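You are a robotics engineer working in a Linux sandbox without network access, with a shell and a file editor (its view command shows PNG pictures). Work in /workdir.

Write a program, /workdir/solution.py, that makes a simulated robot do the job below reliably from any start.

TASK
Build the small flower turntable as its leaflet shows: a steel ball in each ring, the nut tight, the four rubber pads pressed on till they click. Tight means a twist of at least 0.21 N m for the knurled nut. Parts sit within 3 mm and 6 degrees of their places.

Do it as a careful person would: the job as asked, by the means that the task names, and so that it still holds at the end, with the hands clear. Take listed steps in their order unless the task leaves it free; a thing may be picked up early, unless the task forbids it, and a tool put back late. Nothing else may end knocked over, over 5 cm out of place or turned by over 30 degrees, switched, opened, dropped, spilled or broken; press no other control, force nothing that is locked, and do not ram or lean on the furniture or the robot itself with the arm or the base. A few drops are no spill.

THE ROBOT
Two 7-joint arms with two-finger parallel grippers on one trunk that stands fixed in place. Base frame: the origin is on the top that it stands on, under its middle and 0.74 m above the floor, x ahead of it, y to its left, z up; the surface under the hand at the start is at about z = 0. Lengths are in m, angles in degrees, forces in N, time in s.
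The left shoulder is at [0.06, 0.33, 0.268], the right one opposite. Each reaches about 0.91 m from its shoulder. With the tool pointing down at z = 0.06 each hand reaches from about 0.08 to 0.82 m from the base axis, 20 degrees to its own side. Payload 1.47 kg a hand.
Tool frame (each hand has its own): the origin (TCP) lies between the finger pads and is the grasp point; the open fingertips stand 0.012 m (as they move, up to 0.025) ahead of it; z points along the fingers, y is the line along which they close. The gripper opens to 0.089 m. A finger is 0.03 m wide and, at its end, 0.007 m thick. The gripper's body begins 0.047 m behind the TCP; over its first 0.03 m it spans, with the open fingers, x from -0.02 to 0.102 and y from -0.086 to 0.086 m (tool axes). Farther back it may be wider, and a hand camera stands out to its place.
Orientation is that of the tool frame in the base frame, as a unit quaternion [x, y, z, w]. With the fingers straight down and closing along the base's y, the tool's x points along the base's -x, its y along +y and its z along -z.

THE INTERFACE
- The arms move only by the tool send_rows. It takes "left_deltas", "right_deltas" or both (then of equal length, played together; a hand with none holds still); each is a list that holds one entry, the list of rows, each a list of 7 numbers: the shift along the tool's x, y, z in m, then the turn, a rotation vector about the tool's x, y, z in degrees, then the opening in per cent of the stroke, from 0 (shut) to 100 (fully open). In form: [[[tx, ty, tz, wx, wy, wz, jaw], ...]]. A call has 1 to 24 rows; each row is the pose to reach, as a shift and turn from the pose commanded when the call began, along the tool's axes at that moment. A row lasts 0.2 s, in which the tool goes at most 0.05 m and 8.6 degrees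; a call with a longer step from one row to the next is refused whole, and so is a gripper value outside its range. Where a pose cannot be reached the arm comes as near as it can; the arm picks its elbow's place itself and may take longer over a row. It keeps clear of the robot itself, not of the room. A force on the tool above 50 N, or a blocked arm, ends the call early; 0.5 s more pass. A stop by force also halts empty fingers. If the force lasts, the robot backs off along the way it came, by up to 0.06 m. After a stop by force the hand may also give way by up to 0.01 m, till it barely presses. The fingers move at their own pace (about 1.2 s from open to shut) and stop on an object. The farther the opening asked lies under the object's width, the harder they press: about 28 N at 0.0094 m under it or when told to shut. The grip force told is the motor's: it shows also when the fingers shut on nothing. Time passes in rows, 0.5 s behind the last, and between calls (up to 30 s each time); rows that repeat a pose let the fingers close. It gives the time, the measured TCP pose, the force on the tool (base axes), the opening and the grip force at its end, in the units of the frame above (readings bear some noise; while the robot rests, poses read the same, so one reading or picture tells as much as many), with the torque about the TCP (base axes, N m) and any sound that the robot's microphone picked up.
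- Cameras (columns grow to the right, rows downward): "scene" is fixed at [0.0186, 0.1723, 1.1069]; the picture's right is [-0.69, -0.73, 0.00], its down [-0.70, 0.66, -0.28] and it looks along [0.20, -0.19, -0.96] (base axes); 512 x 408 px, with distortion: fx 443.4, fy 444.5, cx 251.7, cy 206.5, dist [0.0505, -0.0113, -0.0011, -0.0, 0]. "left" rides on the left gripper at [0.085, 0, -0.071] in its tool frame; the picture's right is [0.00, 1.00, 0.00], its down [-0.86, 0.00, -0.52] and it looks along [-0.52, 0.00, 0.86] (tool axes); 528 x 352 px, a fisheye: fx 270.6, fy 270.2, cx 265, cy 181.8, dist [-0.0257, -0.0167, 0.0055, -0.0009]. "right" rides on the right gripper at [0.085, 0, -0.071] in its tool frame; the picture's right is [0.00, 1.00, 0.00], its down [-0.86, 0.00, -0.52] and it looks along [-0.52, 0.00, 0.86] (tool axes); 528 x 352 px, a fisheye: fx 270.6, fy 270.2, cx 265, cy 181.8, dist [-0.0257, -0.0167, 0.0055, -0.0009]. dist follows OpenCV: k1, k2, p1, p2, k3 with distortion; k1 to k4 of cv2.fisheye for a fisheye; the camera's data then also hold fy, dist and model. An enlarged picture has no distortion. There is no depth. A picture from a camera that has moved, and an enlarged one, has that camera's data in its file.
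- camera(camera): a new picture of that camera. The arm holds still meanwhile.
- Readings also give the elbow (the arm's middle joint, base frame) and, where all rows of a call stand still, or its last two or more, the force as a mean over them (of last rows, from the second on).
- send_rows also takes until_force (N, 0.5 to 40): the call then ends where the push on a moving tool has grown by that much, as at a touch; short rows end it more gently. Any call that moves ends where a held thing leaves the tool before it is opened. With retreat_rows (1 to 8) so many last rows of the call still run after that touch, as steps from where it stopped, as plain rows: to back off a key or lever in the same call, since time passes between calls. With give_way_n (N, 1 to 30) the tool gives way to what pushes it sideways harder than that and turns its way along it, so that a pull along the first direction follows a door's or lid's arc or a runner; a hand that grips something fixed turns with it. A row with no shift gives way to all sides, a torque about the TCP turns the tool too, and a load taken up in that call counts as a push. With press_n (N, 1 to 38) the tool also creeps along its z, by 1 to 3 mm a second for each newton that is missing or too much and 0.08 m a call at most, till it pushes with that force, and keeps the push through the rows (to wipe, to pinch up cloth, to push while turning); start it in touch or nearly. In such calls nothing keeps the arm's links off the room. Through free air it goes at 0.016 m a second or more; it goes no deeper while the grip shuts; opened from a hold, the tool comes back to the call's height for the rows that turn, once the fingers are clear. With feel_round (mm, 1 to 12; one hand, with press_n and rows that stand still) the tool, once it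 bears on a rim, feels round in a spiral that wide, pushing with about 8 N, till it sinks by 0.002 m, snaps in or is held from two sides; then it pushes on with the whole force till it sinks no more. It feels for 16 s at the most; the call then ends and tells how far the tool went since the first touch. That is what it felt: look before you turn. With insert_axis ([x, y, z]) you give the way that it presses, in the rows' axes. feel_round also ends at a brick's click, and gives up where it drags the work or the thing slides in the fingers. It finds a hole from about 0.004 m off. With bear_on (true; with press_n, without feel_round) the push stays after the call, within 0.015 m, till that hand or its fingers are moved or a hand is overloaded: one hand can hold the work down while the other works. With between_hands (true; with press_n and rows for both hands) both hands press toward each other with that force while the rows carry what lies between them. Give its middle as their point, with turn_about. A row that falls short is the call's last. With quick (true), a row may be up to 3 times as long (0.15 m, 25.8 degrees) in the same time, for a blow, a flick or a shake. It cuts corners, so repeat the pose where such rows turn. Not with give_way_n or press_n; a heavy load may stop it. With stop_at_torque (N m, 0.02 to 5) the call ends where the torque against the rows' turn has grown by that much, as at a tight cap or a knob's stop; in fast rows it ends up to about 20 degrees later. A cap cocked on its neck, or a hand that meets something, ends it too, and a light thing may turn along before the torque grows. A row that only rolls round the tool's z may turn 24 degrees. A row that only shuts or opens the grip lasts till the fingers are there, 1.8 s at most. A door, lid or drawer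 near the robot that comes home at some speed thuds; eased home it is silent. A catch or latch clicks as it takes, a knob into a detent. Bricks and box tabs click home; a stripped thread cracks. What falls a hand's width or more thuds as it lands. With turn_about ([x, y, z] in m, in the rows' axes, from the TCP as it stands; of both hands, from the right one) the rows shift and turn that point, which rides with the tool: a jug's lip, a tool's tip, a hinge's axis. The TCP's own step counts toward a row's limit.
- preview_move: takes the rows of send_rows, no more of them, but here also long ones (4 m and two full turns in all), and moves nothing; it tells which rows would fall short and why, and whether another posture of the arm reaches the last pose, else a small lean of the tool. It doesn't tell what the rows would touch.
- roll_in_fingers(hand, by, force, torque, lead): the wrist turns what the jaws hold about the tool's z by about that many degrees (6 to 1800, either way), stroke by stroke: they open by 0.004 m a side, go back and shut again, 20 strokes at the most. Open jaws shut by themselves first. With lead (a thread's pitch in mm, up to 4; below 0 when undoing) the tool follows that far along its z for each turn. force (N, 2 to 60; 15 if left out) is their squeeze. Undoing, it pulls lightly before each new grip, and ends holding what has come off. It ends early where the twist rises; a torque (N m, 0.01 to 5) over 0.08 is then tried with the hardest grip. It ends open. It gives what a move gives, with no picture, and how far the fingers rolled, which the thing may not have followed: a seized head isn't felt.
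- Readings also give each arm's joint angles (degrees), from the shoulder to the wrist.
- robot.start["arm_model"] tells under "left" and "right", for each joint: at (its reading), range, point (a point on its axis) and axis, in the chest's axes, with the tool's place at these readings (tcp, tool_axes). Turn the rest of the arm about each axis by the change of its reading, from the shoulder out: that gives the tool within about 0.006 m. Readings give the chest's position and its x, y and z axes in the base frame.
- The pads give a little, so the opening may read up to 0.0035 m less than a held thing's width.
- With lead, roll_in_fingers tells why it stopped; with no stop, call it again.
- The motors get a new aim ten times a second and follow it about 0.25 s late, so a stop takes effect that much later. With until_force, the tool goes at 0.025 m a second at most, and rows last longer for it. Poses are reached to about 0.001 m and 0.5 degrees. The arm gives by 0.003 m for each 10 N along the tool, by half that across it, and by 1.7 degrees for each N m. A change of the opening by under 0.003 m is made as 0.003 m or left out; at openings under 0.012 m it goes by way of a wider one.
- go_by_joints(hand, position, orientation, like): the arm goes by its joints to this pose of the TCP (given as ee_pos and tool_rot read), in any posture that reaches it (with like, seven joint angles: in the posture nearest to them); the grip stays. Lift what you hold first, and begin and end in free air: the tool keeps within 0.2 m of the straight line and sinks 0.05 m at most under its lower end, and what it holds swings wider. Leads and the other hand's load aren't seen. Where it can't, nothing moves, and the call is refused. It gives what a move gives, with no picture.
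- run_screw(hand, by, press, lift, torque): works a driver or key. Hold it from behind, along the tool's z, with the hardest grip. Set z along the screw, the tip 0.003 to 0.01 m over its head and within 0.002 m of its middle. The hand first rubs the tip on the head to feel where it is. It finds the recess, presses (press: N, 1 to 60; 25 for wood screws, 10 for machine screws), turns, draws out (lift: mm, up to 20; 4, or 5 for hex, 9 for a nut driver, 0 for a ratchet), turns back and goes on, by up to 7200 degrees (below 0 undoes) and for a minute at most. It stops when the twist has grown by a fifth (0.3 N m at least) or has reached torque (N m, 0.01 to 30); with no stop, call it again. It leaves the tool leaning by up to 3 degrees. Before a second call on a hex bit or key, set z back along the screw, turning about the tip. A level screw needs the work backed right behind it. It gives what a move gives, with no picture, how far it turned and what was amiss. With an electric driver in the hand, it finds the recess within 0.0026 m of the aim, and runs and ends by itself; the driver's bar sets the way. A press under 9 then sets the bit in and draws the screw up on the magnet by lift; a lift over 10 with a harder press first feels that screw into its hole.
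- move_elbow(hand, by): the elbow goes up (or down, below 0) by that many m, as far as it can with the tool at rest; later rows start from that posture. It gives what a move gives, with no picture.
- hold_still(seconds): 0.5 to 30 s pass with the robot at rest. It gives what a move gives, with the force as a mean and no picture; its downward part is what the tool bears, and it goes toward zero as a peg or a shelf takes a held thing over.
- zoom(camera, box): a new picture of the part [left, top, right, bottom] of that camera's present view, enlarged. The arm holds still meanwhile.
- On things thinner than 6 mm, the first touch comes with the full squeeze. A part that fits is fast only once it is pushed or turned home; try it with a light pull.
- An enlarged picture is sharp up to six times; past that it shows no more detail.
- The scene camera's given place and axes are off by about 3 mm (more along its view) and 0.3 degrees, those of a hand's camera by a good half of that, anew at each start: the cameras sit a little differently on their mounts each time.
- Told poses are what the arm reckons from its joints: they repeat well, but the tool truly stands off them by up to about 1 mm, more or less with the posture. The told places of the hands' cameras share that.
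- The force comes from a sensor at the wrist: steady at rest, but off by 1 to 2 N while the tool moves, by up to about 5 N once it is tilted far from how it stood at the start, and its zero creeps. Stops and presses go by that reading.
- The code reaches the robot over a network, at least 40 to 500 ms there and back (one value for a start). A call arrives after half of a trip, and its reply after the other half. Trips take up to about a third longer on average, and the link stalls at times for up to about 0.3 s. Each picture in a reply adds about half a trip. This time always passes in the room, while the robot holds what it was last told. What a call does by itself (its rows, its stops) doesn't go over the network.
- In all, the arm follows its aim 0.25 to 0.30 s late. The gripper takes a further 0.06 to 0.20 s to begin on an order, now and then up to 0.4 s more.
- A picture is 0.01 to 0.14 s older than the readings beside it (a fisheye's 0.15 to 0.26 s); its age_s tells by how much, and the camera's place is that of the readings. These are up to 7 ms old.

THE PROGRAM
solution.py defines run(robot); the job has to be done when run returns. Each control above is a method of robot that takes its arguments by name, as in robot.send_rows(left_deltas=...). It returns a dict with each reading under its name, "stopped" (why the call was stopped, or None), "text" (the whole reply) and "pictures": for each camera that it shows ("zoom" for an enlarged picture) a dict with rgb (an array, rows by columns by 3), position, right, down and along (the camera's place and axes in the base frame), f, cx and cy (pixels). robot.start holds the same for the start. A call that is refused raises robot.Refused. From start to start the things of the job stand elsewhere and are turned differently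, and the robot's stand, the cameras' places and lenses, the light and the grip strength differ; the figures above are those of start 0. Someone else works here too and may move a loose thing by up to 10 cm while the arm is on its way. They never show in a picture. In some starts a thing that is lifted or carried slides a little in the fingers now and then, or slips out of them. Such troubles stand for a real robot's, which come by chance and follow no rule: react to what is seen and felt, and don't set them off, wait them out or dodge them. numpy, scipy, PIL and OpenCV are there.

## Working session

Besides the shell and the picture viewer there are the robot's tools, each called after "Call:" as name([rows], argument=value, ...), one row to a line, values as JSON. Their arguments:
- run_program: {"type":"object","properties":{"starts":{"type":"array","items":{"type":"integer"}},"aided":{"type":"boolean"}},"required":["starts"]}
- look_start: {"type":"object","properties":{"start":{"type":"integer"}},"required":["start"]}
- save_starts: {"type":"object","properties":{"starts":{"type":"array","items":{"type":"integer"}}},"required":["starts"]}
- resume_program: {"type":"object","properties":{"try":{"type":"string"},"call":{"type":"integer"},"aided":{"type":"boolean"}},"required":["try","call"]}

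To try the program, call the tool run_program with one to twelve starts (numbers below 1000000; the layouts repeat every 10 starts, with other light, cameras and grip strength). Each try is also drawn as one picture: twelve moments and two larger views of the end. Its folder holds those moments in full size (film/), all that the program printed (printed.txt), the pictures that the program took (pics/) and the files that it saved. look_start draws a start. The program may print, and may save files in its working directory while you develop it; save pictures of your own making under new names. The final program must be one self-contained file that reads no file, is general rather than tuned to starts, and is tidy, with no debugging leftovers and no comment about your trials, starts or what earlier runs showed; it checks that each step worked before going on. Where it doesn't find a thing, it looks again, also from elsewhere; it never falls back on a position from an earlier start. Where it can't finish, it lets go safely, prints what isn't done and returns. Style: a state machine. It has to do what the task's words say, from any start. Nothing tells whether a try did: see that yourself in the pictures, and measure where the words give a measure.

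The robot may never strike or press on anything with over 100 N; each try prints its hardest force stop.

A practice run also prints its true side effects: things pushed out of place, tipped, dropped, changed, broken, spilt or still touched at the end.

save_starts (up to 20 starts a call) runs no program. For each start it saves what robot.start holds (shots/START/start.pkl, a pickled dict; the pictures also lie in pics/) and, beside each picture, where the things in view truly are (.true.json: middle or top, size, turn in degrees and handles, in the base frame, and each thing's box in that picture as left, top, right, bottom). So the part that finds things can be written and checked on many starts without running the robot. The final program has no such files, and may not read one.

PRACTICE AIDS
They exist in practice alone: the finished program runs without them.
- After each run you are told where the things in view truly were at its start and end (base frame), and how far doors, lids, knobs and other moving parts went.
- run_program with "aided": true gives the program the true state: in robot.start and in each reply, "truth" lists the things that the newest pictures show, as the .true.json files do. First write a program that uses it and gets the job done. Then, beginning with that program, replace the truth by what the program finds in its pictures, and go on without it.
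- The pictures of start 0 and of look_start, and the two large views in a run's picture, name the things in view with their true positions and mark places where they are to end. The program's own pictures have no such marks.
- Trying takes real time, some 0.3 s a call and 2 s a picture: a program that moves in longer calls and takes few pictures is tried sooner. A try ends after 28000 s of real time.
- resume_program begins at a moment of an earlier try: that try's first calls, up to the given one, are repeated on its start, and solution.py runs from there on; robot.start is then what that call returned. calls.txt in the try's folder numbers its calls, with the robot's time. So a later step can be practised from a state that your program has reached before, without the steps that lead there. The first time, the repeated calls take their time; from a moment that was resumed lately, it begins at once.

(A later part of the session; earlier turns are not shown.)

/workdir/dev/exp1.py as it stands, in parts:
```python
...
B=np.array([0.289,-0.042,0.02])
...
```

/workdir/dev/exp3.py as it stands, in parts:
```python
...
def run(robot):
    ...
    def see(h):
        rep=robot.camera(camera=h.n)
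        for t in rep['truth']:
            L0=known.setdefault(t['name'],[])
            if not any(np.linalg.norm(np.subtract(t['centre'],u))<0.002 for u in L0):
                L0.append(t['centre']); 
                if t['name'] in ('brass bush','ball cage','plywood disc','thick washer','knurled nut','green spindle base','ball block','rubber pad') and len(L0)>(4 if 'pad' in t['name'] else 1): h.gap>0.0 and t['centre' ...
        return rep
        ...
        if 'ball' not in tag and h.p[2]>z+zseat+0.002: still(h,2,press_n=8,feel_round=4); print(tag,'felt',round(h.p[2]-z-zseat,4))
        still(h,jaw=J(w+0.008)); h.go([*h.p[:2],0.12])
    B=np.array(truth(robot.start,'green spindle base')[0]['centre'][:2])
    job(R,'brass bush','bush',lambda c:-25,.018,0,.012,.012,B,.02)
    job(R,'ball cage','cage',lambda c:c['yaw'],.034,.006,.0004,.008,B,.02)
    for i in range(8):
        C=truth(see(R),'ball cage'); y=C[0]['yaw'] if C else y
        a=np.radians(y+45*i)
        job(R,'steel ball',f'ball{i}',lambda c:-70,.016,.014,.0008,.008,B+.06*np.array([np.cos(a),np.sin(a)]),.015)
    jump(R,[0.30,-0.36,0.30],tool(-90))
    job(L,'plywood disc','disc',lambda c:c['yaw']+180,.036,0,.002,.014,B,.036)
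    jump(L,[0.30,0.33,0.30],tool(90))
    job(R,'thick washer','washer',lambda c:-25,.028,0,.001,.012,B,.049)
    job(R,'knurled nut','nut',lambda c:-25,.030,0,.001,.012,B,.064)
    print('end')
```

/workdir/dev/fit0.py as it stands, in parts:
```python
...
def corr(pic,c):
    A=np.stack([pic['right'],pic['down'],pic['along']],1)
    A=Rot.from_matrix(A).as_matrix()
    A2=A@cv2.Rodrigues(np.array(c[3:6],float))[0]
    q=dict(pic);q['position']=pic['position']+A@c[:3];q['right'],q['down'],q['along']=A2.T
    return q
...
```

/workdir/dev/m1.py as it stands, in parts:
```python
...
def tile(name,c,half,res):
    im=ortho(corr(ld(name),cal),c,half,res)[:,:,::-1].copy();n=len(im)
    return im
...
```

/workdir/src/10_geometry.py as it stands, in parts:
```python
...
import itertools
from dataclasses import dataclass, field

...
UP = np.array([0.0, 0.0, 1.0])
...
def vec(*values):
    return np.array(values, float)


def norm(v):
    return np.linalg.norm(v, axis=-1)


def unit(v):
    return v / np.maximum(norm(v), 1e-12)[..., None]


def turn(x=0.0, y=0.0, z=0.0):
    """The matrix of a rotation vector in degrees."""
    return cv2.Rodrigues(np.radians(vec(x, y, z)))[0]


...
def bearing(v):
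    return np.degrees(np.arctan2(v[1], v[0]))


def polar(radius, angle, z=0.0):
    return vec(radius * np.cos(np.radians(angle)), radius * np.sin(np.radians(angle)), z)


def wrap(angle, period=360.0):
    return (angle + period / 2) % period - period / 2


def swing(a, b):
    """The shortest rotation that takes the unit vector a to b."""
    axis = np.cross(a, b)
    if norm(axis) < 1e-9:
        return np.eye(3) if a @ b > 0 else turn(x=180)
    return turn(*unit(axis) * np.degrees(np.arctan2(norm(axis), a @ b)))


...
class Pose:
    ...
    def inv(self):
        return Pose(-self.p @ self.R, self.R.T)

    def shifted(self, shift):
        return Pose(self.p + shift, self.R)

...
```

View /tmp/m.png

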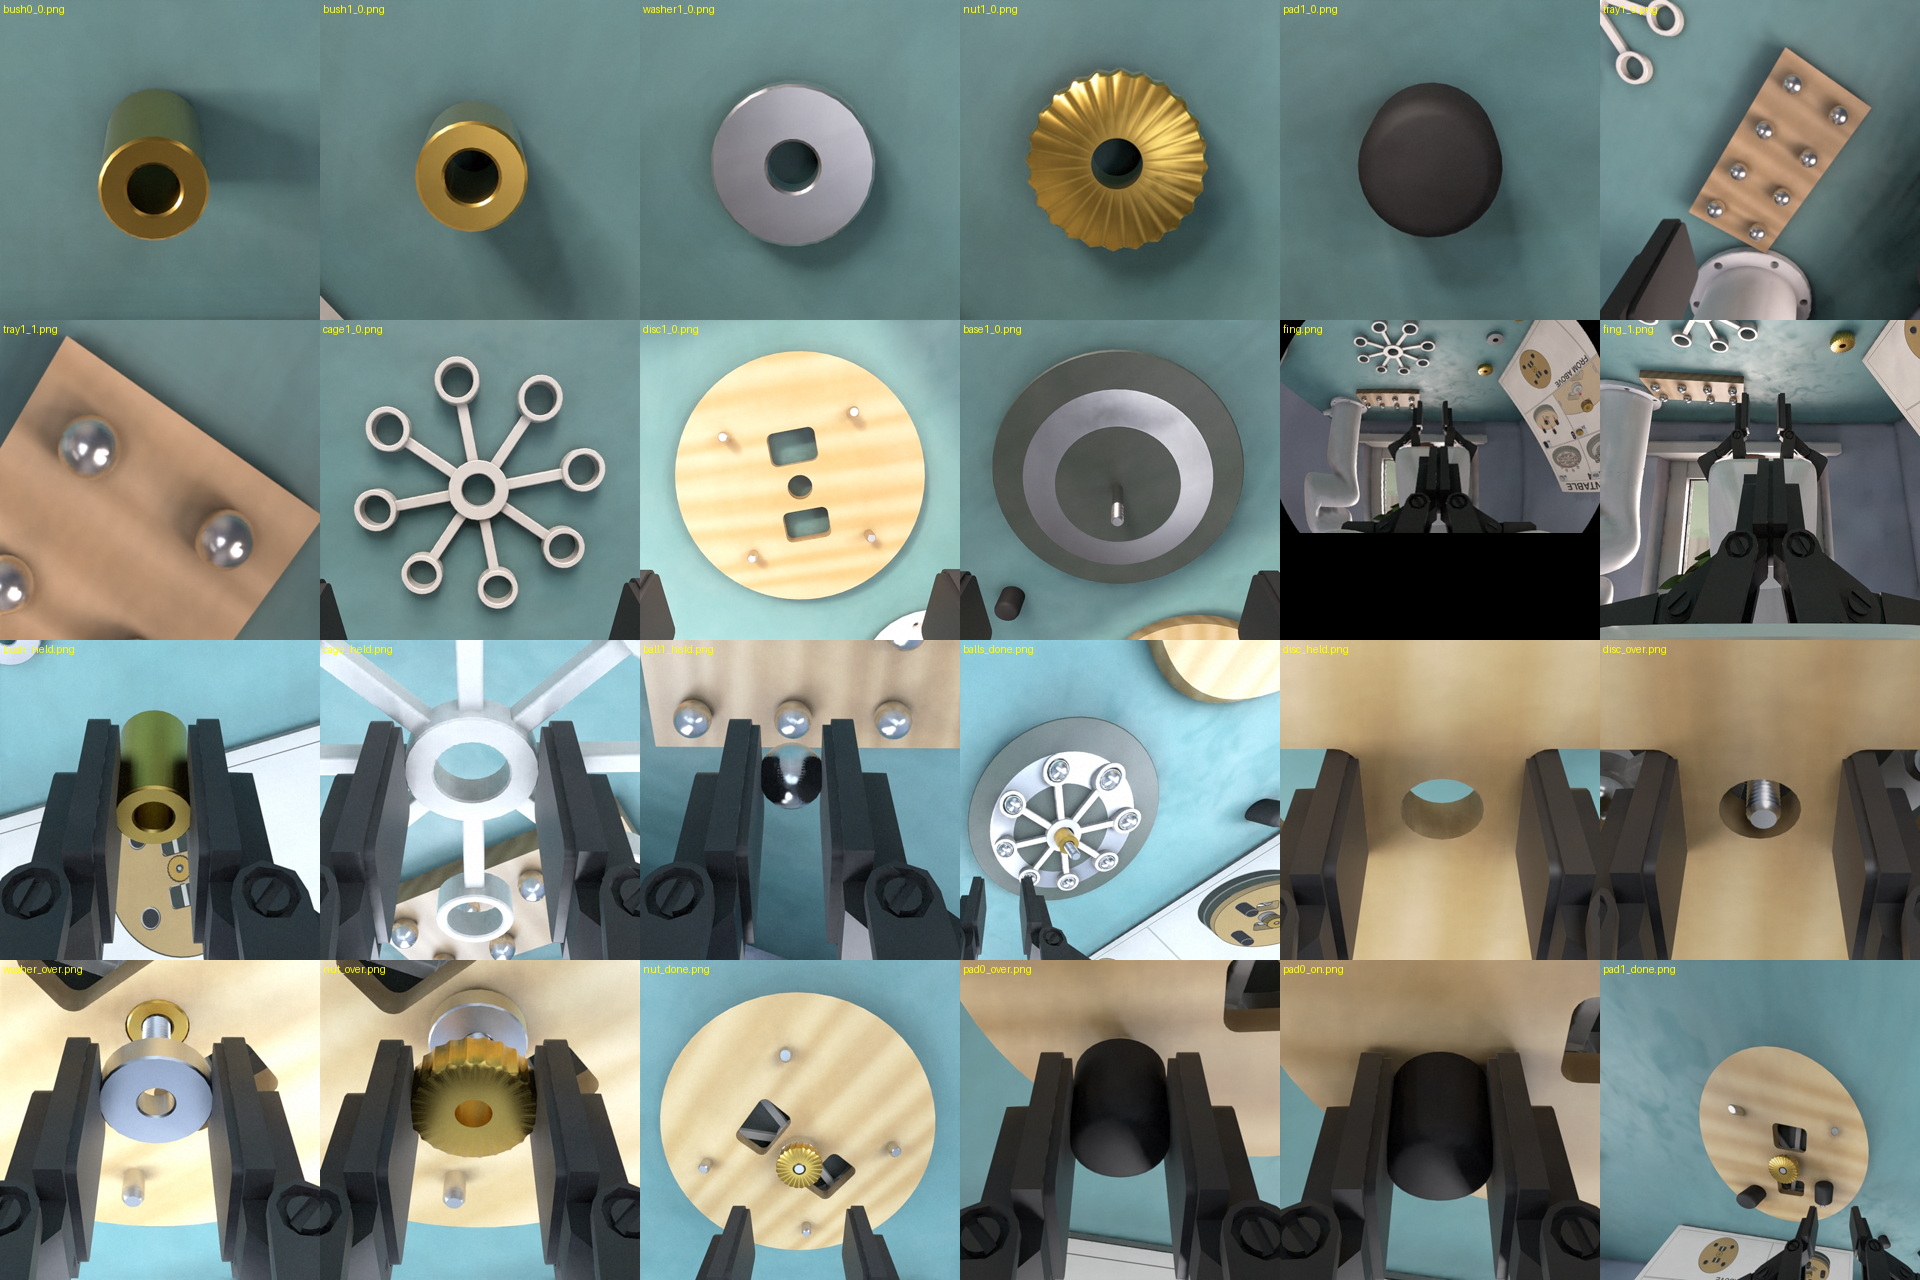

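```bash
cd /workdir && cat > src/20_shapes.py <<'E'
# ---------------------------------------------------------------- the parts' shapes

def ring_points(radius, z=0.0, count=None):
    count = count or int(np.clip(radius * 5000, 28, 120))
    angles = np.linspace(0, 2 * np.pi, count, endpoint=False)
    return np.c_[radius * np.cos(angles), radius * np.sin(angles), np.full(count, z)]


def circle(radius, z, at=(0, 0, 0), facing=UP):
    """A line on a flat face: its points, its directions there and the way the face looks."""
    points = ring_points(radius, z)
    return points + at, unit(np.cross(UP, points)), facing


def line(a, b, facing=UP):
    a, b = vec(*a), vec(*b)
    count = int(np.clip(norm(b - a) / 0.002, 4, 30))
    points = np.linspace(a, b, 2 * count + 1)[1::2]
    return points, np.tile(unit(b - a), (count, 1)), facing


def rectangle(x0, x1, y0, y1, z, corner=0.0):
    return ([line((x0 + corner, y, z), (x1 - corner, y, z)) for y in (y0, y1)]
            + [line((x, y0 + corner, z), (x, y1 - corner, z)) for x in (x0, x1)])


def turned_edges(profile, eye):
    """Outline and creases of a convex turned solid; profile lists (radius, z) from the foot up."""
    corners = vec((0, profile[0][1]), *profile, (0, profile[-1][1]))
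    normals = unit(np.diff(corners, axis=0)[:, ::-1] * (1, -1))
    for i, (radius, z) in enumerate(profile):
        points = ring_points(radius, z)
        outwards = unit(points * (1, 1, 0))
        below, above = (((n[0] * outwards + n[1] * UP) * (eye - points)).sum(1) > 0 for n in normals[i:i + 2])
        shown = (below | above) if normals[i] @ normals[i + 1] < 0.8 else (below != above)
        yield points[shown], np.cross(UP, outwards)[shown]
    for (r0, z0), (r1, z1), n in zip(profile, profile[1:], normals[1:]):
        cosine = (n[0] * r0 - n[1] * (eye[2] - z0)) / max(n[0] * norm(eye[:2]), 1e-9)
        if abs(cosine) < 1 and z1 - z0 > 0.003:
            for side in (-1, 1):
                angle = bearing(eye) + side * np.degrees(np.arccos(cosine))
                yield line(polar(r0, angle, z0), polar(r1, angle, z1))[:2]


def drum(radius, foot, top, chamfer=0.0):
    if not chamfer:
        return [(radius, foot), (radius, top)]
    return [(radius, foot), (radius, top - chamfer), (radius - chamfer, top)]


@dataclass(eq=False)
class Shape:
    """A thing as it stands: the origin is in the middle of its foot and z points up."""
    name: str
    colour: str
    radius: float
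    height: float
    solids: list = field(default_factory=list)      # (profile, place of its axis)
    lines: list = field(default_factory=list)
    face: np.ndarray = None                         # points at which the colour shows
    period: float = 0.0                             # the turn after which it looks the same; 0 if round

    def edges(self, eye):
        """Points on the edges that show from eye, and the edges' directions there."""
        found = [(points + at, along) for profile, at in self.solids
                 for points, along in turned_edges(profile, eye - at)]
        found += [(points, along) for points, along, facing in self.lines if (eye - points[0]) @ facing > 0]
        return tuple(np.concatenate(column) for column in zip(*found))

    def middle(self, pose):
        return pose @ (UP * self.height / 2)


class MirrorBall(Shape):
    """Besides its faint outline, a polished ball shows where the mirrored table ends."""

    def edges(self, eye):
        middle = UP * self.radius
        view = unit(eye - middle)
        outline = ring_points(1.0, count=40) @ swing(UP, view).T
        horizon = unit(view + unit(ring_points(1.0, -0.05, count=40)))
        loops = [middle + self.radius * loop for loop in (outline, horizon)]
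        return np.concatenate(loops), unit(np.concatenate([np.roll(p, -1, 0) - np.roll(p, 1, 0) for p in loops]))


def sleeve(name, colour, radius, height, bore, chamfer=0.0):
    profile = [(radius - chamfer, 0), (radius, chamfer)] * bool(chamfer) + drum(radius, 0, height, chamfer)[bool(chamfer):]
    bores = [circle(r, z, facing=facing) for r in {bore, bore + chamfer} for z, facing in ((height, UP), (0, -UP))]
    return Shape(name, colour, radius, height, [(profile, ORIGIN)], bores, ring_points((radius + bore) / 2, height, 12))


ORIGIN = np.zeros(3)
BASE_TOP, SPINDLE_TOP, DISC_TOP, PEG_TOP = 0.020, 0.069, 0.048, 0.059
RINGS = [polar(0.060, 45 * i) for i in range(8)]
PEGS = [polar(0.066, 45 + 90 * i) for i in range(4)]
POCKETS = [vec(x, y, 0.011) for x in (-0.021, 0.021) for y in (-0.063, -0.021, 0.021, 0.063)]

BASE = Shape("base", "plain", 0.095, BASE_TOP, [(drum(0.095, 0, BASE_TOP), ORIGIN)],
             [circle(0.048, BASE_TOP), circle(0.072, BASE_TOP)], ring_points(0.060, BASE_TOP, 16))
BUSH = sleeve("bush", "brass", 0.009, 0.029, 0.00435, 0.0005)
CAGE = Shape("cage", "plain", 0.072, 0.009,
             [(drum(0.017, 0, 0.009), ORIGIN)] + [(drum(0.012, 0, 0.009), at) for at in RINGS],
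             [circle(0.0095, 0.009)] + [circle(0.00875, 0.009, at) for at in RINGS]
             + [line(*vec((0.018, y, 0.006), (0.047, y, 0.006)) @ turn(z=45 * i).T)
                for i in range(8) for y in (-0.003, 0.003)],
             np.concatenate([ring_points(r, 0.009, 8) for r in (0.013, 0.025, 0.040)]), period=45)
BALL = MirrorBall("ball", "plain", 0.008, 0.016, face=ring_points(0.003, 0.014, 6))
TRAY = Shape("tray", "wood", 0.094, 0.014, lines=rectangle(-0.042, 0.042, -0.084, 0.084, 0.014),
             face=vec(*[(x, y, 0.014) for x in (-0.035, 0, 0.035) for y in (-0.077, -0.042, 0, 0.042, 0.077)]), period=180)
DISC = Shape("disc", "wood", 0.095, 0.012,
             [(drum(0.095, 0, 0.012), ORIGIN)] + [(drum(0.004, 0.012, 0.023, 0.0012), at) for at in PEGS],
             [circle(0.0095, 0.012)] + rectangle(-0.018, 0.018, 0.018, 0.043, 0.012, 0.005)
             + rectangle(-0.018, 0.018, -0.043, -0.018, 0.012, 0.005), ring_points(0.082, 0.012, 16), period=180)
WASHER = sleeve("washer", "plain", 0.014, 0.008, 0.0044)
NUT = sleeve("nut", "brass", 0.0146, 0.012, 0.0042)
PAD = Shape("pad", "black", 0.012, 0.025,
            [([(0.012, 0)] + [(0.008 + 0.004 * np.cos(a), 0.021 + 0.004 * np.sin(a))
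                              for a in np.linspace(0, np.pi / 2, 5)], ORIGIN)],
            [circle(0.004, 0, facing=-UP)], ring_points(0.006, 0.025, 8))


E
cat > src/30_vision.py <<'E'
# ---------------------------------------------------------------- pictures

def ramp(value, zero, one):
    return np.clip((value - zero) / (one - zero), 0, 1)


def chroma(rgb):
    return np.log(rgb[..., ::2] + 4) - np.log(rgb[..., 1:2] + 4)


def colour_map(colour, rgb):
    """How well each pixel suits a colour, from 0 to 1."""
    red, blue = np.moveaxis(chroma(rgb), -1, 0)
    if colour == "brass":
        return ramp(red - blue, 0.3, 0.7)
    if colour == "wood":
        return ramp(red - blue, 0.0, 0.2)
    if colour == "black":
        light = rgb.mean(-1)
        around = cv2.medianBlur(light.astype(np.uint8), 2 * (min(light.shape) // 6) + 1)
        return ramp((light + 4) / (around + 4.0), 0.8, 0.55)
    return ramp(abs(red - blue), 0.55, 0.35) * ramp(red, -0.27, -0.15)


class Picture:
    """A hand camera's picture. Boxes (pose, low corner, high corner) in hides block its view."""

    def __init__(self, data, mount=Pose(ORIGIN), hides=()):
        self.rgb = data["rgb"].astype(np.float32)
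        axes = np.array([data["right"], data["down"], data["along"]]).T
        self.camera = Pose(vec(*data["position"]), Rotation.from_matrix(axes).as_matrix()) @ mount
        self.focus = vec(data["f"], data.get("fy", data["f"]))
        self.centre = vec(data["cx"], data["cy"])
        self.fisheye = data["dist"] if data.get("model") == "fisheye" else None
        self.size = vec(*self.rgb.shape[1::-1])
        self.hides = list(hides)

    def project(self, points, camera=None):
        local = (camera or self.camera).inv() @ points
        flat = local[..., :2] / np.maximum(local[..., 2:], 1e-3)
        if self.fisheye is not None:
            off_axis = np.arctan(norm(flat))
            flat = unit(flat) * (off_axis * np.polyval([*self.fisheye[::-1], 1], off_axis ** 2))[..., None]
        return self.centre + self.focus * flat

    def pixels_per_metre(self, point):
        return self.focus[0] / norm(point - self.camera.p)

    def sees(self, points):
        pixels = self.project(points)
        seen = ((pixels > 3) & (pixels < self.size - 4)).all(-1)
        for pose, low, high in self.hides:
            eye = pose.inv() @ self.camera.p
            rays = pose.inv() @ points - eye + 1e-12
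            a, b = (low - eye) / rays, (high - eye) / rays
            enters, leaves = np.minimum(a, b).max(-1), np.maximum(a, b).min(-1)
            seen &= (enters > leaves) | (enters > 1) | (leaves < 0)
        return seen

    def sample(self, pixels, blur=0.0):
        rgb = cv2.GaussianBlur(self.rgb, (0, 0), blur) if blur > 0.5 else self.rgb
        return cv2.remap(rgb, pixels.astype(np.float32), None, cv2.INTER_LINEAR, borderMode=cv2.BORDER_REPLICATE)

    def top_view(self, xs, ys, z):
        """The level z as seen from above (x down the rows, y along them), and where it is seen."""
        points = np.stack(np.meshgrid(xs, ys, z, indexing="ij"), -1)[:, :, 0]
        shrink = (xs[1] - xs[0]) * self.pixels_per_metre(points.mean((0, 1)))
        return self.sample(self.project(points), 0.35 * shrink), self.sees(points)

    def find_edges(self, shape, pose, window):
        """Pairs the shape's edges with the picture's, looking up to window metres to each side."""
        points, along = shape.edges(pose.inv() @ self.camera.p)
        seen = self.sees(pose @ points)
        points, along = points[seen], along[seen]
        pixels = self.project(pose @ points)
        along = unit(self.project(pose @ (points + 1e-4 * along)) - pixels)
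        across = along[:, ::-1] * (1, -1)
        if not len(points):
            return points, pixels, across, np.zeros(0, bool)
        scale = self.pixels_per_metre(pose.p)
        window = max(1.5, window * scale)
        steps = np.arange(-int(2 * window) - 8, int(2 * window) + 9) / 2
        normal = pixels[:, None] + steps[:, None] * across[:, None]
        strips = [self.sample(normal + k * along[:, None]) for k in np.linspace(-1, 1, 5) * np.clip(0.0006 * scale, 1, 4)]
        slope = 2 * norm(gaussian_filter1d(np.mean(strips, 0), 1.6, axis=1, order=1))
        peak = (slope >= np.roll(slope, 1, 1)) & (slope > np.roll(slope, -1, 1)) & (abs(steps) <= window)
        best = np.argmax(peak * np.sqrt(slope) * np.exp(-(steps / window) ** 2), 1).clip(1, len(steps) - 2)
        before, top, after = (slope[np.arange(len(best)), best + k] for k in (-1, 0, 1))
        offset = steps[best] + np.clip(0.25 * (before - after) / np.minimum(before - 2 * top + after, -1e-6), -0.5, 0.5)
        return points, pixels + offset[:, None] * across, across, peak.any(1) & (top > self.faintest_edge)

    @cached_property
    def faintest_edge(self):
        smooth = cv2.GaussianBlur(self.rgb, (0, 0), 1.0)
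        return 1.0 + 3.0 * np.quantile(norm(np.diff(smooth[::4], axis=1)), 0.4)


@dataclass
class Fit:
    pose: Pose
    score: float                # the share of the shape's edges that the pictures bear out
    mount: Pose = None          # the correction of the camera's place, where that was fitted too


LEVEL = vec(0.01, 0.01, 0.0007, 0, 0, 10)       # how far a fit may shift (m) and turn (degrees) a thing
ANY_WAY = vec(0.01, 0.01, 0.005, 10, 10, 10)


def fit(shape, pose, pictures, freedom=LEVEL, window=0.002, mount_freedom=np.zeros(6)):
    """Moves the shape from pose till its edges lie on those of the pictures."""
    sigma = np.r_[freedom, mount_freedom]
    free = sigma > 0
    middle = shape.middle(pose)

    def unpack(x):
        v = np.zeros(12)
        v[free] = x * sigma[free]
        R = turn(*v[3:6])
        return Pose(middle + v[:3] + R @ (pose.p - middle), R @ pose.R), Pose(v[6:9], turn(*v[9:]))

    def pair_up(x, window):
        placed, mount = unpack(x)
        return [(picture, *picture.find_edges(shape, picture.camera @ mount.inv() @ picture.camera.inv() @ placed, window))
                for picture in pictures]

    def misses(x, pairs):
        placed, mount = unpack(x)
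        return np.concatenate([((picture.project(placed @ points, picture.camera @ mount) - pixels) * across).sum(1)[found]
                               for picture, points, pixels, across, found in pairs])

    def cost(x, pairs, tolerance):
        relative = misses(x, pairs) / tolerance
        weight = np.sqrt(60 * len(pictures) / max(len(relative), 60))
        return np.r_[weight * np.sign(relative) * np.sqrt(np.log1p(relative ** 2)), x]

    x = np.zeros(free.sum())
    scale = pictures[0].pixels_per_metre(middle)
    for width in np.geomspace(max(window, 0.0005), 0.0005, 5):
        x = least_squares(cost, x, args=(pair_up(x, width), max(0.4, width * scale / 4)), max_nfev=12).x
    pairs = pair_up(x, 0.0005)
    shown = sum(len(pair[1]) for pair in pairs)
    placed, mount = unpack(x)
    return Fit(placed, (abs(misses(x, pairs)) < max(0.9, 0.0004 * scale)).sum() / max(shown, 30), mount)


def edge_maps(rgb):
    """For eight directions across an edge: how clearly such an edge runs at or beside each pixel."""
    smooth = cv2.GaussianBlur(np.log(rgb + 12), (0, 0), 0.7)
    dx, dy = np.gradient(smooth, axis=(0, 1))
    slopes = [norm(dx * np.cos(a) + dy * np.sin(a)) for a in np.arange(8) * np.pi / 8]
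    floor = 0.02 + 2 * np.median(slopes[0])
    clear = [(slopes[k] - slopes[k - 4]).clip(0) / (slopes[k] + floor) for k in range(8)]
    return [cv2.GaussianBlur(c.astype(np.float32), (0, 0), 0.6) for c in clear]


def match(shape, poses, pictures, reach, cell, count=1):
    """Slides the shape, in each of the poses, by up to reach (in x, in y) over the pictures' top views.

    Returns the best count places as fits, scored by edges and colour.
    """
    centre, level = shape.middle(poses[0]), shape.middle(poses[0])[2] * 2 - lowest_point(shape, poses[0])
    slide = np.ceil(np.broadcast_to(reach, 2) / cell).astype(int)
    border = int((shape.radius + 1.3 * shape.height) / cell) + 2
    xs, ys = (centre[k] + cell * np.arange(-slide[k] - border, slide[k] + border + 1) for k in (0, 1))
    sums = np.zeros((len(poses), 2, 2, *(2 * slide + 1)), np.float32)
    for picture in pictures:
        rgb, seen = picture.top_view(xs, ys, level)
        seen = seen.astype(np.float32)
        maps = [m * seen for m in edge_maps(rgb) + [colour_map(shape.colour, rgb).astype(np.float32)]]
        eye = picture.camera.p if np.max(reach) < 0.04 else centre + 2 * UP

        def cells(points):
            return (eye + (points - eye) * (level - eye[2]) / (points[:, 2:] - eye[2]) - centre)[:, :2] / cell + border

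        for pose, total in zip(poses, sums):
            points, along = shape.edges(pose.inv() @ eye)
            points, along = (column[::len(points) // 130 + 1] for column in (points, along))
            along = cells(pose @ (points + 1e-4 * along)) - cells(pose @ points)
            directions = np.round(bearing(along.T) / 22.5 + 4).astype(int) % 8
            for cue, spots, layers in ((0, points, directions), (1, shape.face, itertools.repeat(8))):
                for (i, j), layer in zip(np.round(cells(pose @ spots)).astype(int).clip(0, 2 * border), layers):
                    window = np.s_[i:i + 2 * slide[0] + 1, j:j + 2 * slide[1] + 1]
                    total[cue, 0] += maps[layer][window] / len(spots)
                    total[cue, 1] += seen[window] / len(spots)
    edge, colour = np.moveaxis(sums[:, :, 0] / np.maximum(sums[:, :, 1], 0.6), 1, 0)
    scores = edge * (0.25 + 0.75 * colour)
    which, score = scores.argmax(0), scores.max(0)
    fits = []
    for _ in range(count):
        i, j = np.unravel_index(score.argmax(), score.shape)
        fits.append(Fit(poses[which[i, j]].shifted(vec(i - slide[0], j - slide[1], 0) * cell), float(score[i, j])))
        cv2.circle(score, (int(j), int(i)), int(1.5 * shape.radius / cell), 0, -1)
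    return fits


def lowest_point(shape, pose):
    upright = abs(pose.R[2, 2])
    if shape is BALL:
        return shape.middle(pose)[2] - shape.radius
    return shape.middle(pose)[2] - upright * shape.height / 2 - np.sqrt(max(0, 1 - upright ** 2)) * shape.radius


E
sed -i 's/^from dataclasses import dataclass, field/from dataclasses import dataclass, field\nfrom functools import cached_property/' src/10_geometry.py
cat > dev/v.py <<'E'
import sys,json,glob,pickle,time,os
exec(''.join(open(f).read() for f in sorted(glob.glob('/workdir/src/*.py'))))
np.set_printoptions(precision=4,suppress=True,linewidth=170)
def load(f):
    if f.endswith('.pkl'): return pickle.load(open(f,'rb'))
    d=json.load(open(f[:-4]+'.json')); d['rgb']=cv2.imread(f)[:,:,::-1].copy(); return d
def truth(s):
    T=[]
    for f in glob.glob(f'/workdir/shots/{s}/pics/*.true.json'):
        for t in json.load(open(f))['things']:
            if not any(t['name']==u['name'] and t['centre']==u['centre'] for u in T): T.append(t)
    return T
NAMES={'base':'green spindle base','bush':'brass bush','cage':'ball cage','ball':'steel ball','tray':'ball block','disc':'plywood disc','washer':'thick washer','nut':'knurled nut','pad':'rubber pad'}
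def overlay(pic,items,k=1.0,gain=1.0):
    im=(255*(pic.rgb[:,:,::-1]/255)**(1/gain)).astype('u1'); im=cv2.resize(im,None,fx=k,fy=k,interpolation=cv2.INTER_CUBIC)
    for shape,pose in items:
        pts,px,ac,found=pic.find_edges(shape,pose,0.0005)
        for (u,v),f in zip(pic.project(pose@pts),found):
            cv2.circle(im,(int(((u+.5)*k-.5)*16),int(((v+.5)*k-.5)*16)),14,(0,255,0) if f else (0,0,255),-1,cv2.LINE_AA,4)
    return im
def sheet(ims,cols,size,name='/tmp/m.png',labels=None):
    ims=[cv2.resize(i,(size,size*i.shape[0]//i.shape[1]),interpolation=cv2.INTER_AREA) for i in ims]; h=max(i.shape[0] for i in ims)
    W=np.zeros((h*((len(ims)+cols-1)//cols),size*cols,3),'u1')
    for n,i in enumerate(ims):
        if labels: cv2.putText(i,str(labels[n]),(3,13),0,0.45,(0,255,255),1,cv2.LINE_AA)
        W[h*(n//cols):h*(n//cols)+i.shape[0],size*(n%cols):size*(n%cols+1)]=i
    cv2.imwrite(name,W)
E
cat > /tmp/t1.py <<'E'
exec(open('/workdir/dev/v.py').read())
cal=np.load('/tmp/cal.npy'); print(cal)
M=Pose(cal[:3],turn(*np.degrees(cal[3:6])))
T=truth(0); ims=[];lab=[]
for sh,names in ((BASE,['base1_0']),(BUSH,['bush0_0','bush1_0','bush2_0']),(WASHER,['washer0_0','washer1_0','washer2_0']),(NUT,['nut0_0','nut1_0','nut2_0']),(PAD,['pad0_0','pad1_0','pad2_0']),(CAGE,['cage0_0','cage1_0']),(DISC,['disc0_0','disc1_0']),(TRAY,['tray0_0','tray1_0']),(BALL,['tray0_1','tray1_1','tray2_1'])):
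    for n in names:
        pic=Picture(load(f'runs/008_start0/{n}.pkl'),M)
        t=min([t for t in T if t['name']==NAMES[sh.name]],key=lambda t:norm(pic.project(vec(*t['centre']))-264))
        p=Pose(vec(*t['centre'][:2],t['foot_top_z'][0]),turn(z=t['yaw']))
        t0=time.time()
        m=match(sh,[Pose(p.p+(0.005,-0.004,0),turn(z=a)) for a in (np.arange(0,sh.period,4) if sh.period else [0])],[pic],0.015,0.001 if sh.radius<0.02 else 0.002)[0]; t1=time.time()
        f=fit(sh,m.pose,[pic])
        print(n,'match %.2f'%m.score,(m.pose.p-p.p)*1000,'fit %.2f'%f.score,np.round((f.pose.p-p.p)*1000,2),round(wrap(f.pose.yaw-t['yaw'],sh.period or 1e-9),1),'t %.2f %.2f'%(t1-t0,time.time()-t1),'thr %.1f'%pic.faintest_edge)
        ims.append(overlay(pic,[(sh,f.pose)]));lab.append(n)
sheet(ims,6,320,labels=lab)
E
python3 /tmp/t1.py
```

```text
[ 0.0003  0.0009  0.0033 -0.0006  0.0059 -0.0018]
base1_0 match 0.71 [1. 0. 0.] fit 0.84 [0.24 0.59 0.59] -0.0 t 0.01 0.04 thr 2.5
bush0_0 match 0.68 [0. 0. 0.] fit 0.95 [ 0.58 -0.17  0.09] 0.0 t 0.01 0.03 thr 2.2
bush1_0 match 0.70 [1. 0. 0.] fit 0.98 [0.87 0.02 0.25] -0.0 t 0.01 0.03 thr 2.3
bush2_0 match 0.66 [0. 0. 0.] fit 0.98 [-0.02  0.55  0.36] -0.0 t 0.01 0.03 thr 2.3
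washer0_0 match 0.60 [ 0. -1.  0.] fit 0.98 [ 0.47 -0.18 -0.06] -0.0 t 0.01 0.03 thr 2.3
washer1_0 match 0.71 [1. 0. 0.] fit 0.95 [ 1.08 -0.07 -0.08] -0.0 t 0.01 0.03 thr 2.3
washer2_0 match 0.63 [0. 0. 0.] fit 1.00 [ 0.87  0.01 -0.81] -0.0 t 0.01 0.03 thr 2.2
nut0_0 match 0.65 [-1.  1.  0.] fit 0.95 [-1.05  0.75  0.34] -0.0 t 0.01 0.03 thr 2.4
nut1_0 match 0.66 [0. 0. 0.] fit 0.96 [0.08 0.15 0.61] 0.0 t 0.01 0.03 thr 2.6
nut2_0 match 0.63 [0. 0. 0.] fit 0.88 [-0.58  0.54  0.61] 0.0 t 0.01 0.03 thr 2.4
pad0_0 match 0.77 [ 1. -1.  0.] fit 1.00 [ 0.25 -0.78  0.4 ] -0.0 t 0.01 0.03 thr 2.3
pad1_0 match 0.77 [1. 0. 0.] fit 1.00 [ 0.49 -0.34  0.3 ] 0.0 t 0.01 0.03 thr 2.3
pad2_0 match 0.79 [ 1. -1.  0.] fit 1.00 [-0.11 -0.2   0.77] 0.0 t 0.01 0.03 thr 2.3
cage0_0 match 0.57 [-1.  0.  0.] fit 0.89 [-0.12  0.2   0.02] 0.1 t 0.04 0.08 thr 2.8
cage1_0 match 0.60 [-1.  0.  0.] fit 0.94 [ 0.11  0.69 -0.1 ] 0.1 t 0.04 0.07 thr 2.7
disc0_0 match 0.50 [-1.  0.  0.] fit 0.88 [-0.06 -0.6   0.95] 0.2 t 0.10 0.04 thr 3.1
disc1_0 match 0.46 [-1.  0.  0.] fit 0.89 [ 0.04 -1.1   0.9 ] 0.2 t 0.10 0.04 thr 2.6Traceback (most recent call last):
  File "/tmp/t1.py", line 8, in <module>
    t=min([t for t in T if t['name']==NAMES[sh.name]],key=lambda t:norm(pic.project(vec(*t['centre']))-264))
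ValueError: min() iterable argument is empty
```

```bash
cd /workdir && python3 - <<'E'
s=open('dev/v.py').read()
s=s.replace("    return T\n","""    B=np.array([t['centre'] for t in T if t['name']=='steel ball'])
    if len(B)==8 and not any(t['name']=='ball block' for t in T):
        c=B.mean(0); ax=np.linalg.svd((B-c)[:,:2])[2][1]
        T.append(dict(name='ball block',centre=[c[0],c[1],0.007],foot_top_z=[0,0.014],yaw=bearing(ax)))
    return T
""")
open('dev/v.py','w').write(s)
E
python3 /tmp/t1.py | tail -5
```

```text
tray0_0 match 0.52 [5. 0. 0.] fit 0.58 [ 4.83  0.27 -2.41] 0.1 t 0.04 0.03 thr 2.4
tray1_0 match 0.59 [ 3. -2.  0.] fit 0.53 [ 3.32 -0.41 -0.58] 0.2 t 0.04 0.03 thr 2.8
tray0_1 match 0.45 [ 2. -2.  0.] fit 0.66 [ 1.69 -0.91 -0.14] -0.0 t 0.01 0.03 thr 2.4
tray1_1 match 0.45 [ 0. -3.  0.] fit 0.72 [-0.39 -2.75 -0.08] 0.0 t 0.01 0.03 thr 2.5
tray2_1 match 0.45 [ 1. -2.  0.] fit 0.68 [ 0.53 -1.81  0.01] -0.0 t 0.01 0.03 thr 2.5
```

View /tmp/m.png

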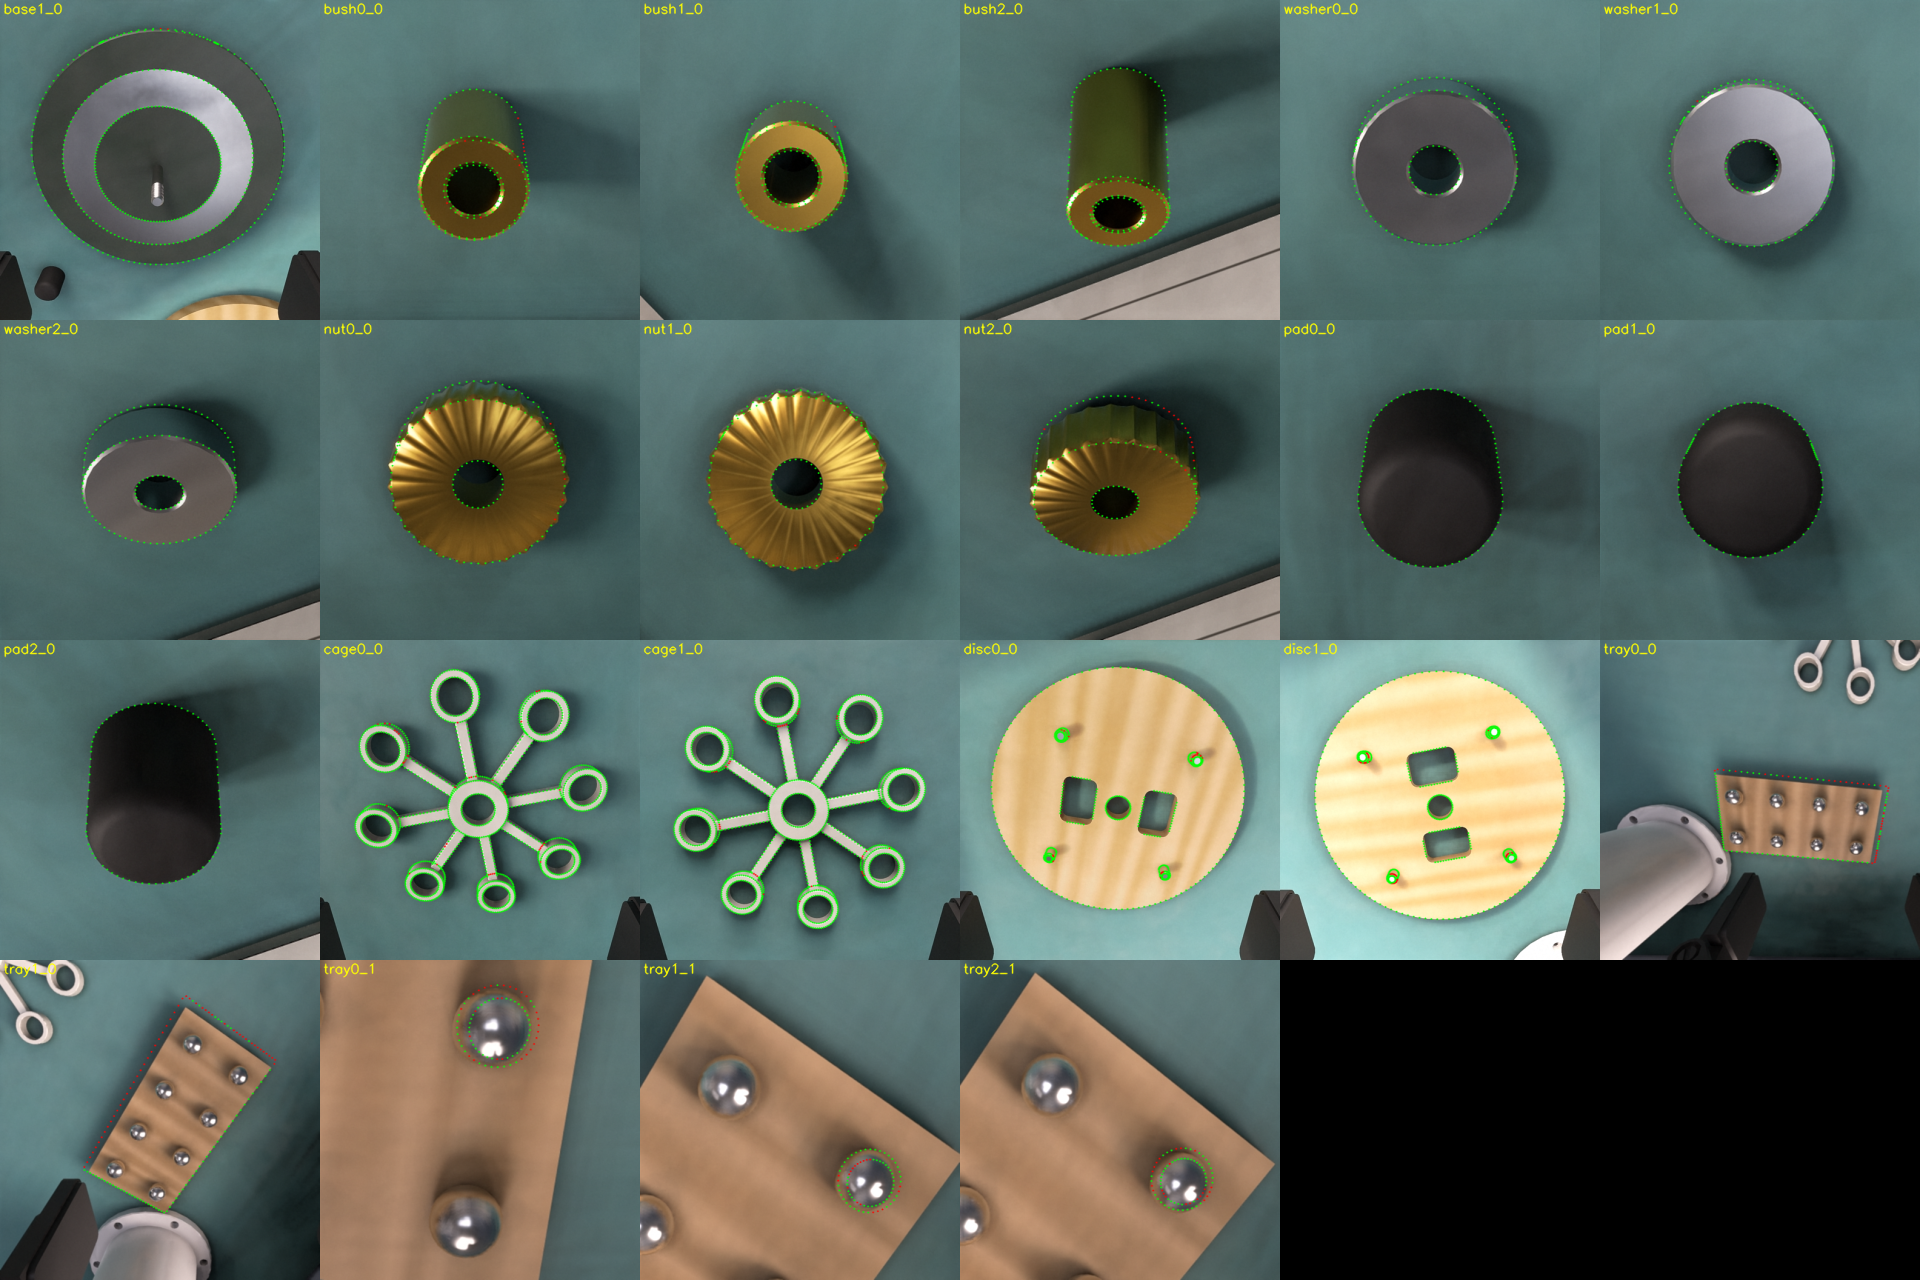

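```bash
cd /workdir && cat > /tmp/t2.py <<'E'
exec(open('/workdir/dev/v.py').read())
cal=np.load('/tmp/cal.npy')
M=Pose(cal[:3],turn(*np.degrees(cal[3:6])))
T=truth(0); t=[t for t in T if t['name']=='ball block'][0]
print([t['size'] for s in range(20) if s!=7 for t in truth(s) if t['name']=='ball block' and 'size' in t][:3])
pics=[Picture(load(f'runs/008_start0/tray{i}_0.pkl'),M) for i in range(3)]
p=Pose(vec(*t['centre'][:2],0),turn(z=t['yaw']))
for pic in pics:
    out=[]
    for l in TRAY.lines:
        sh=Shape('t','wood',.1,.014,lines=[l]); pts,px,ac,fo=pic.find_edges(sh,p,0.006)
        d=((px-pic.project(p@pts))*ac).sum(1)[fo]; mid=l[0].mean(0); o=unit(mid*(1,1,0))
        k=((pic.project(p@(pts+0.001*o))-pic.project(p@pts))*ac).sum(1)[fo]
        out.append(norm(mid[:2])*1000+np.median(d/k))
    print(np.round(out,2), (out[0]+out[1]),(out[2]+out[3]))
class B1(Shape):
    def edges(self,eye):
        P,T=BALL.edges(eye); return P[:40],T[:40]
ims=[];lab=[]
for n in ('tray0_1','tray1_1','tray2_1'):
    pic=Picture(load(f'runs/008_start0/{n}.pkl'),M)
    for t in T:
        if t['name']=='steel ball' and abs(pic.project(vec(*t['centre']))-264).max()<210:
            p=Pose(vec(*t['centre'][:2],0.011)); o=[]
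            sh=B1('b','plain',.008,.016,face=BALL.face)
            for s in (BALL,sh):
                m=match(s,[p.shifted((.003,.002,0))],[pic],0.008,0.0005)[0]
                f=fit(s,m.pose,[pic],window=0.001); o.append('%.2f %s %.2f %s'%(m.score,np.round((m.pose.p-p.p)*1000,1),f.score,np.round((f.pose.p-p.p)*1000,1)))
            print(n,*o,sep=' | ')
            u,v=pic.project(BALL.middle(f.pose)).astype(int); im=overlay(pic,[(BALL,f.pose)],2); im=np.pad(im,((200,200),(200,200),(0,0)))
            ims.append(im[2*v+50:2*v+350,2*u+50:2*u+350])
sheet(ims,6,300)
E
python3 /tmp/t2.py
```

```text
[]
[82.32 82.73 38.46 40.2 ] 165.05115309262686 78.65310338745986
[80.26 81.05 36.98 41.95] 161.3139279037938 78.93209371176857
[80.22 81.15 36.93 42.04] 161.37202039076737 78.96538879973846
tray0_1 | 0.45 [ 0. -1.  0.] 0.71 [-0.1 -0.5 -0.2] | 0.50 [ 0.5 -2.   0. ] 0.80 [ 0.5 -1.9 -0.1]
tray0_1 | 0.49 [1.5 0.5 0. ] 0.74 [ 1.3 -0.2 -0.3] | 0.56 [1.  0.5 0. ] 0.88 [ 1. -0.  0.]
tray1_1 | 0.43 [ 0. -2.  0.] 0.66 [ 0.2 -1.6  0.4] | 0.50 [-1.  -3.5  0. ] 0.78 [-1.1 -3.5  0. ]
tray1_1 | 0.47 [ 0.5 -1.5  0. ] 0.66 [ 0.3 -1.5 -0.1] | 0.47 [ 0.5 -2.   0. ] 0.60 [ 0.6 -2.1 -0.1]
tray2_1 | 0.45 [ 0. -3.  0.] 0.64 [ 0.4 -3.3  0.3] | 0.49 [ 0. -3.  0.] 0.75 [ 0.2 -3.2  0.1]
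tray2_1 | 0.46 [ 1. -2.  0.] 0.62 [ 0.5 -1.8 -0.1] | 0.48 [ 0.5 -2.   0. ] 0.70 [ 0.5 -2.1 -0.1]
```

View /tmp/m.png

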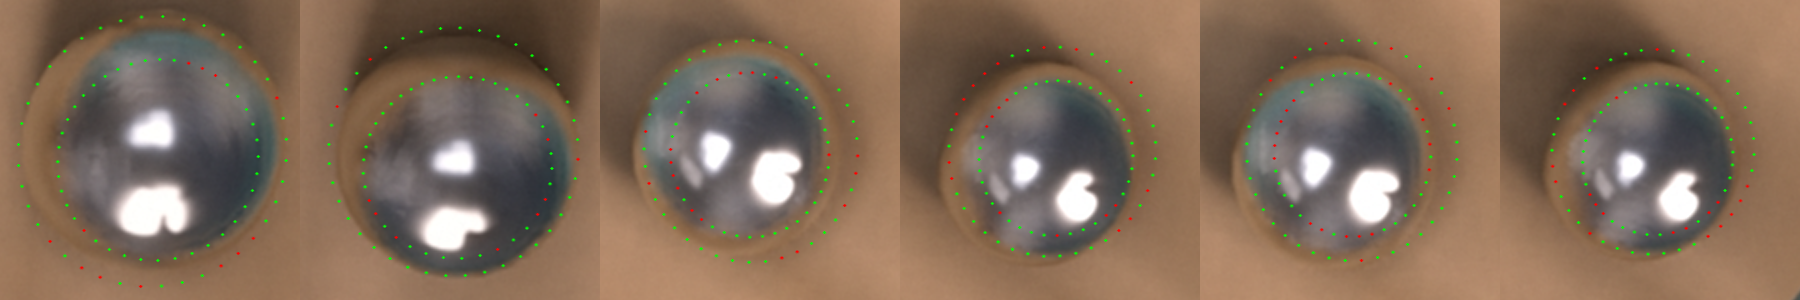

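```bash
cd /workdir && python3 - <<'E'
s=open('src/20_shapes.py').read()
s=s.replace('Shape("tray", "wood", 0.094, 0.014, lines=rectangle(-0.042, 0.042, -0.084, 0.084, 0.014)','Shape("tray", "wood", 0.090, 0.014, lines=rectangle(-0.0393, 0.0393, -0.0808, 0.0808, 0.014)')
s=s.replace('for x in (-0.035, 0, 0.035) for y in (-0.077, -0.042, 0, 0.042, 0.077)','for x in (-0.034, 0, 0.034) for y in (-0.075, -0.042, 0, 0.042, 0.075)')
s=s.replace('0.014, 0.008, 0.0044)','0.014, 0.008, 0.0044, 0.0005)')
open('src/20_shapes.py','w').write(s)
E
cat > /tmp/t3.py <<'E'
exec(open('/workdir/dev/v.py').read())
for s in (0,1,2,3,4,18,9,15):
    T=truth(s); pics=[Picture(load(f)) for f in sorted(glob.glob(f'runs/014_start{s}/pics/*_zoom.png'))]
    out=[];t0=time.time()
    for sh in (BASE,CAGE,DISC,TRAY,BUSH,WASHER,NUT,PAD):
        poses=[Pose(vec(0.33,0,0),turn(z=a)) for a in (np.arange(0,sh.period,5) if sh.period and sh is not DISC else [0])]
        F=match(sh,poses,pics,(0.27,0.58),0.003 if sh.radius>0.02 else 0.0015,6 if sh is PAD else 3)
        o=''
        for f in F:
            d=min([norm(f.pose.p[:2]-t['centre'][:2]) for t in T if t['name']==NAMES[sh.name]])
            o+=' %s%02d'%('*' if d<0.008 else '',f.score*100)
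        out.append(sh.name+o)
    print(s,' | '.join(out),'%.0fs'%(time.time()-t0))
E
python3 /tmp/t3.py
```

```text
0 base *71 35 31 | cage *52 24 23 | disc *30 18 17 | tray *55 37 37 | bush *40 33 30 | washer 55 54 54 | nut *51 27 23 | pad *63 *58 58 41 41 38 8s
1 base *72 25 22 | cage *47 22 20 | disc *32 13 13 | tray *53 32 27 | bush *47 27 17 | washer *69 49 49 | nut *50 17 17 | pad 58 54 *53 *53 39 39 8s
2 base *75 22 21 | cage *53 21 21 | disc *31 15 11 | tray *68 32 26 | bush *43 26 24 | washer 56 55 55 | nut *42 20 19 | pad *55 *53 53 40 40 39 8s
3 base *73 21 19 | cage *49 21 20 | disc *31 14 13 | tray *60 37 25 | bush *46 35 28 | washer *68 55 54 | nut *57 24 22 | pad 55 *49 *48 41 38 37 8s
4 base *75 32 23 | cage *56 22 20 | disc *33 13 10 | tray *62 35 22 | bush *47 29 18 | washer *62 59 59 | nut *55 18 16 | pad *57 *56 55 53 45 42 9s
18 base *71 32 32 | cage *52 22 21 | disc *34 12 11 | tray *62 36 35 | bush *38 33 25 | washer 53 *51 50 | nut *52 21 19 | pad *58 53 52 *51 43 43 8s
9 base *66 26 22 | cage *48 23 20 | disc *29 13 10 | tray *54 32 24 | bush 33 *30 21 | washer 47 46 45 | nut *47 15 13 | pad *53 *49 46 45 42 40 8s
15 base *76 24 22 | cage *56 21 19 | disc *32 13 12 | tray *70 36 27 | bush *56 25 24 | washer *76 61 61 | nut *48 23 20 | pad *57 57 *55 55 44 41 8s
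```

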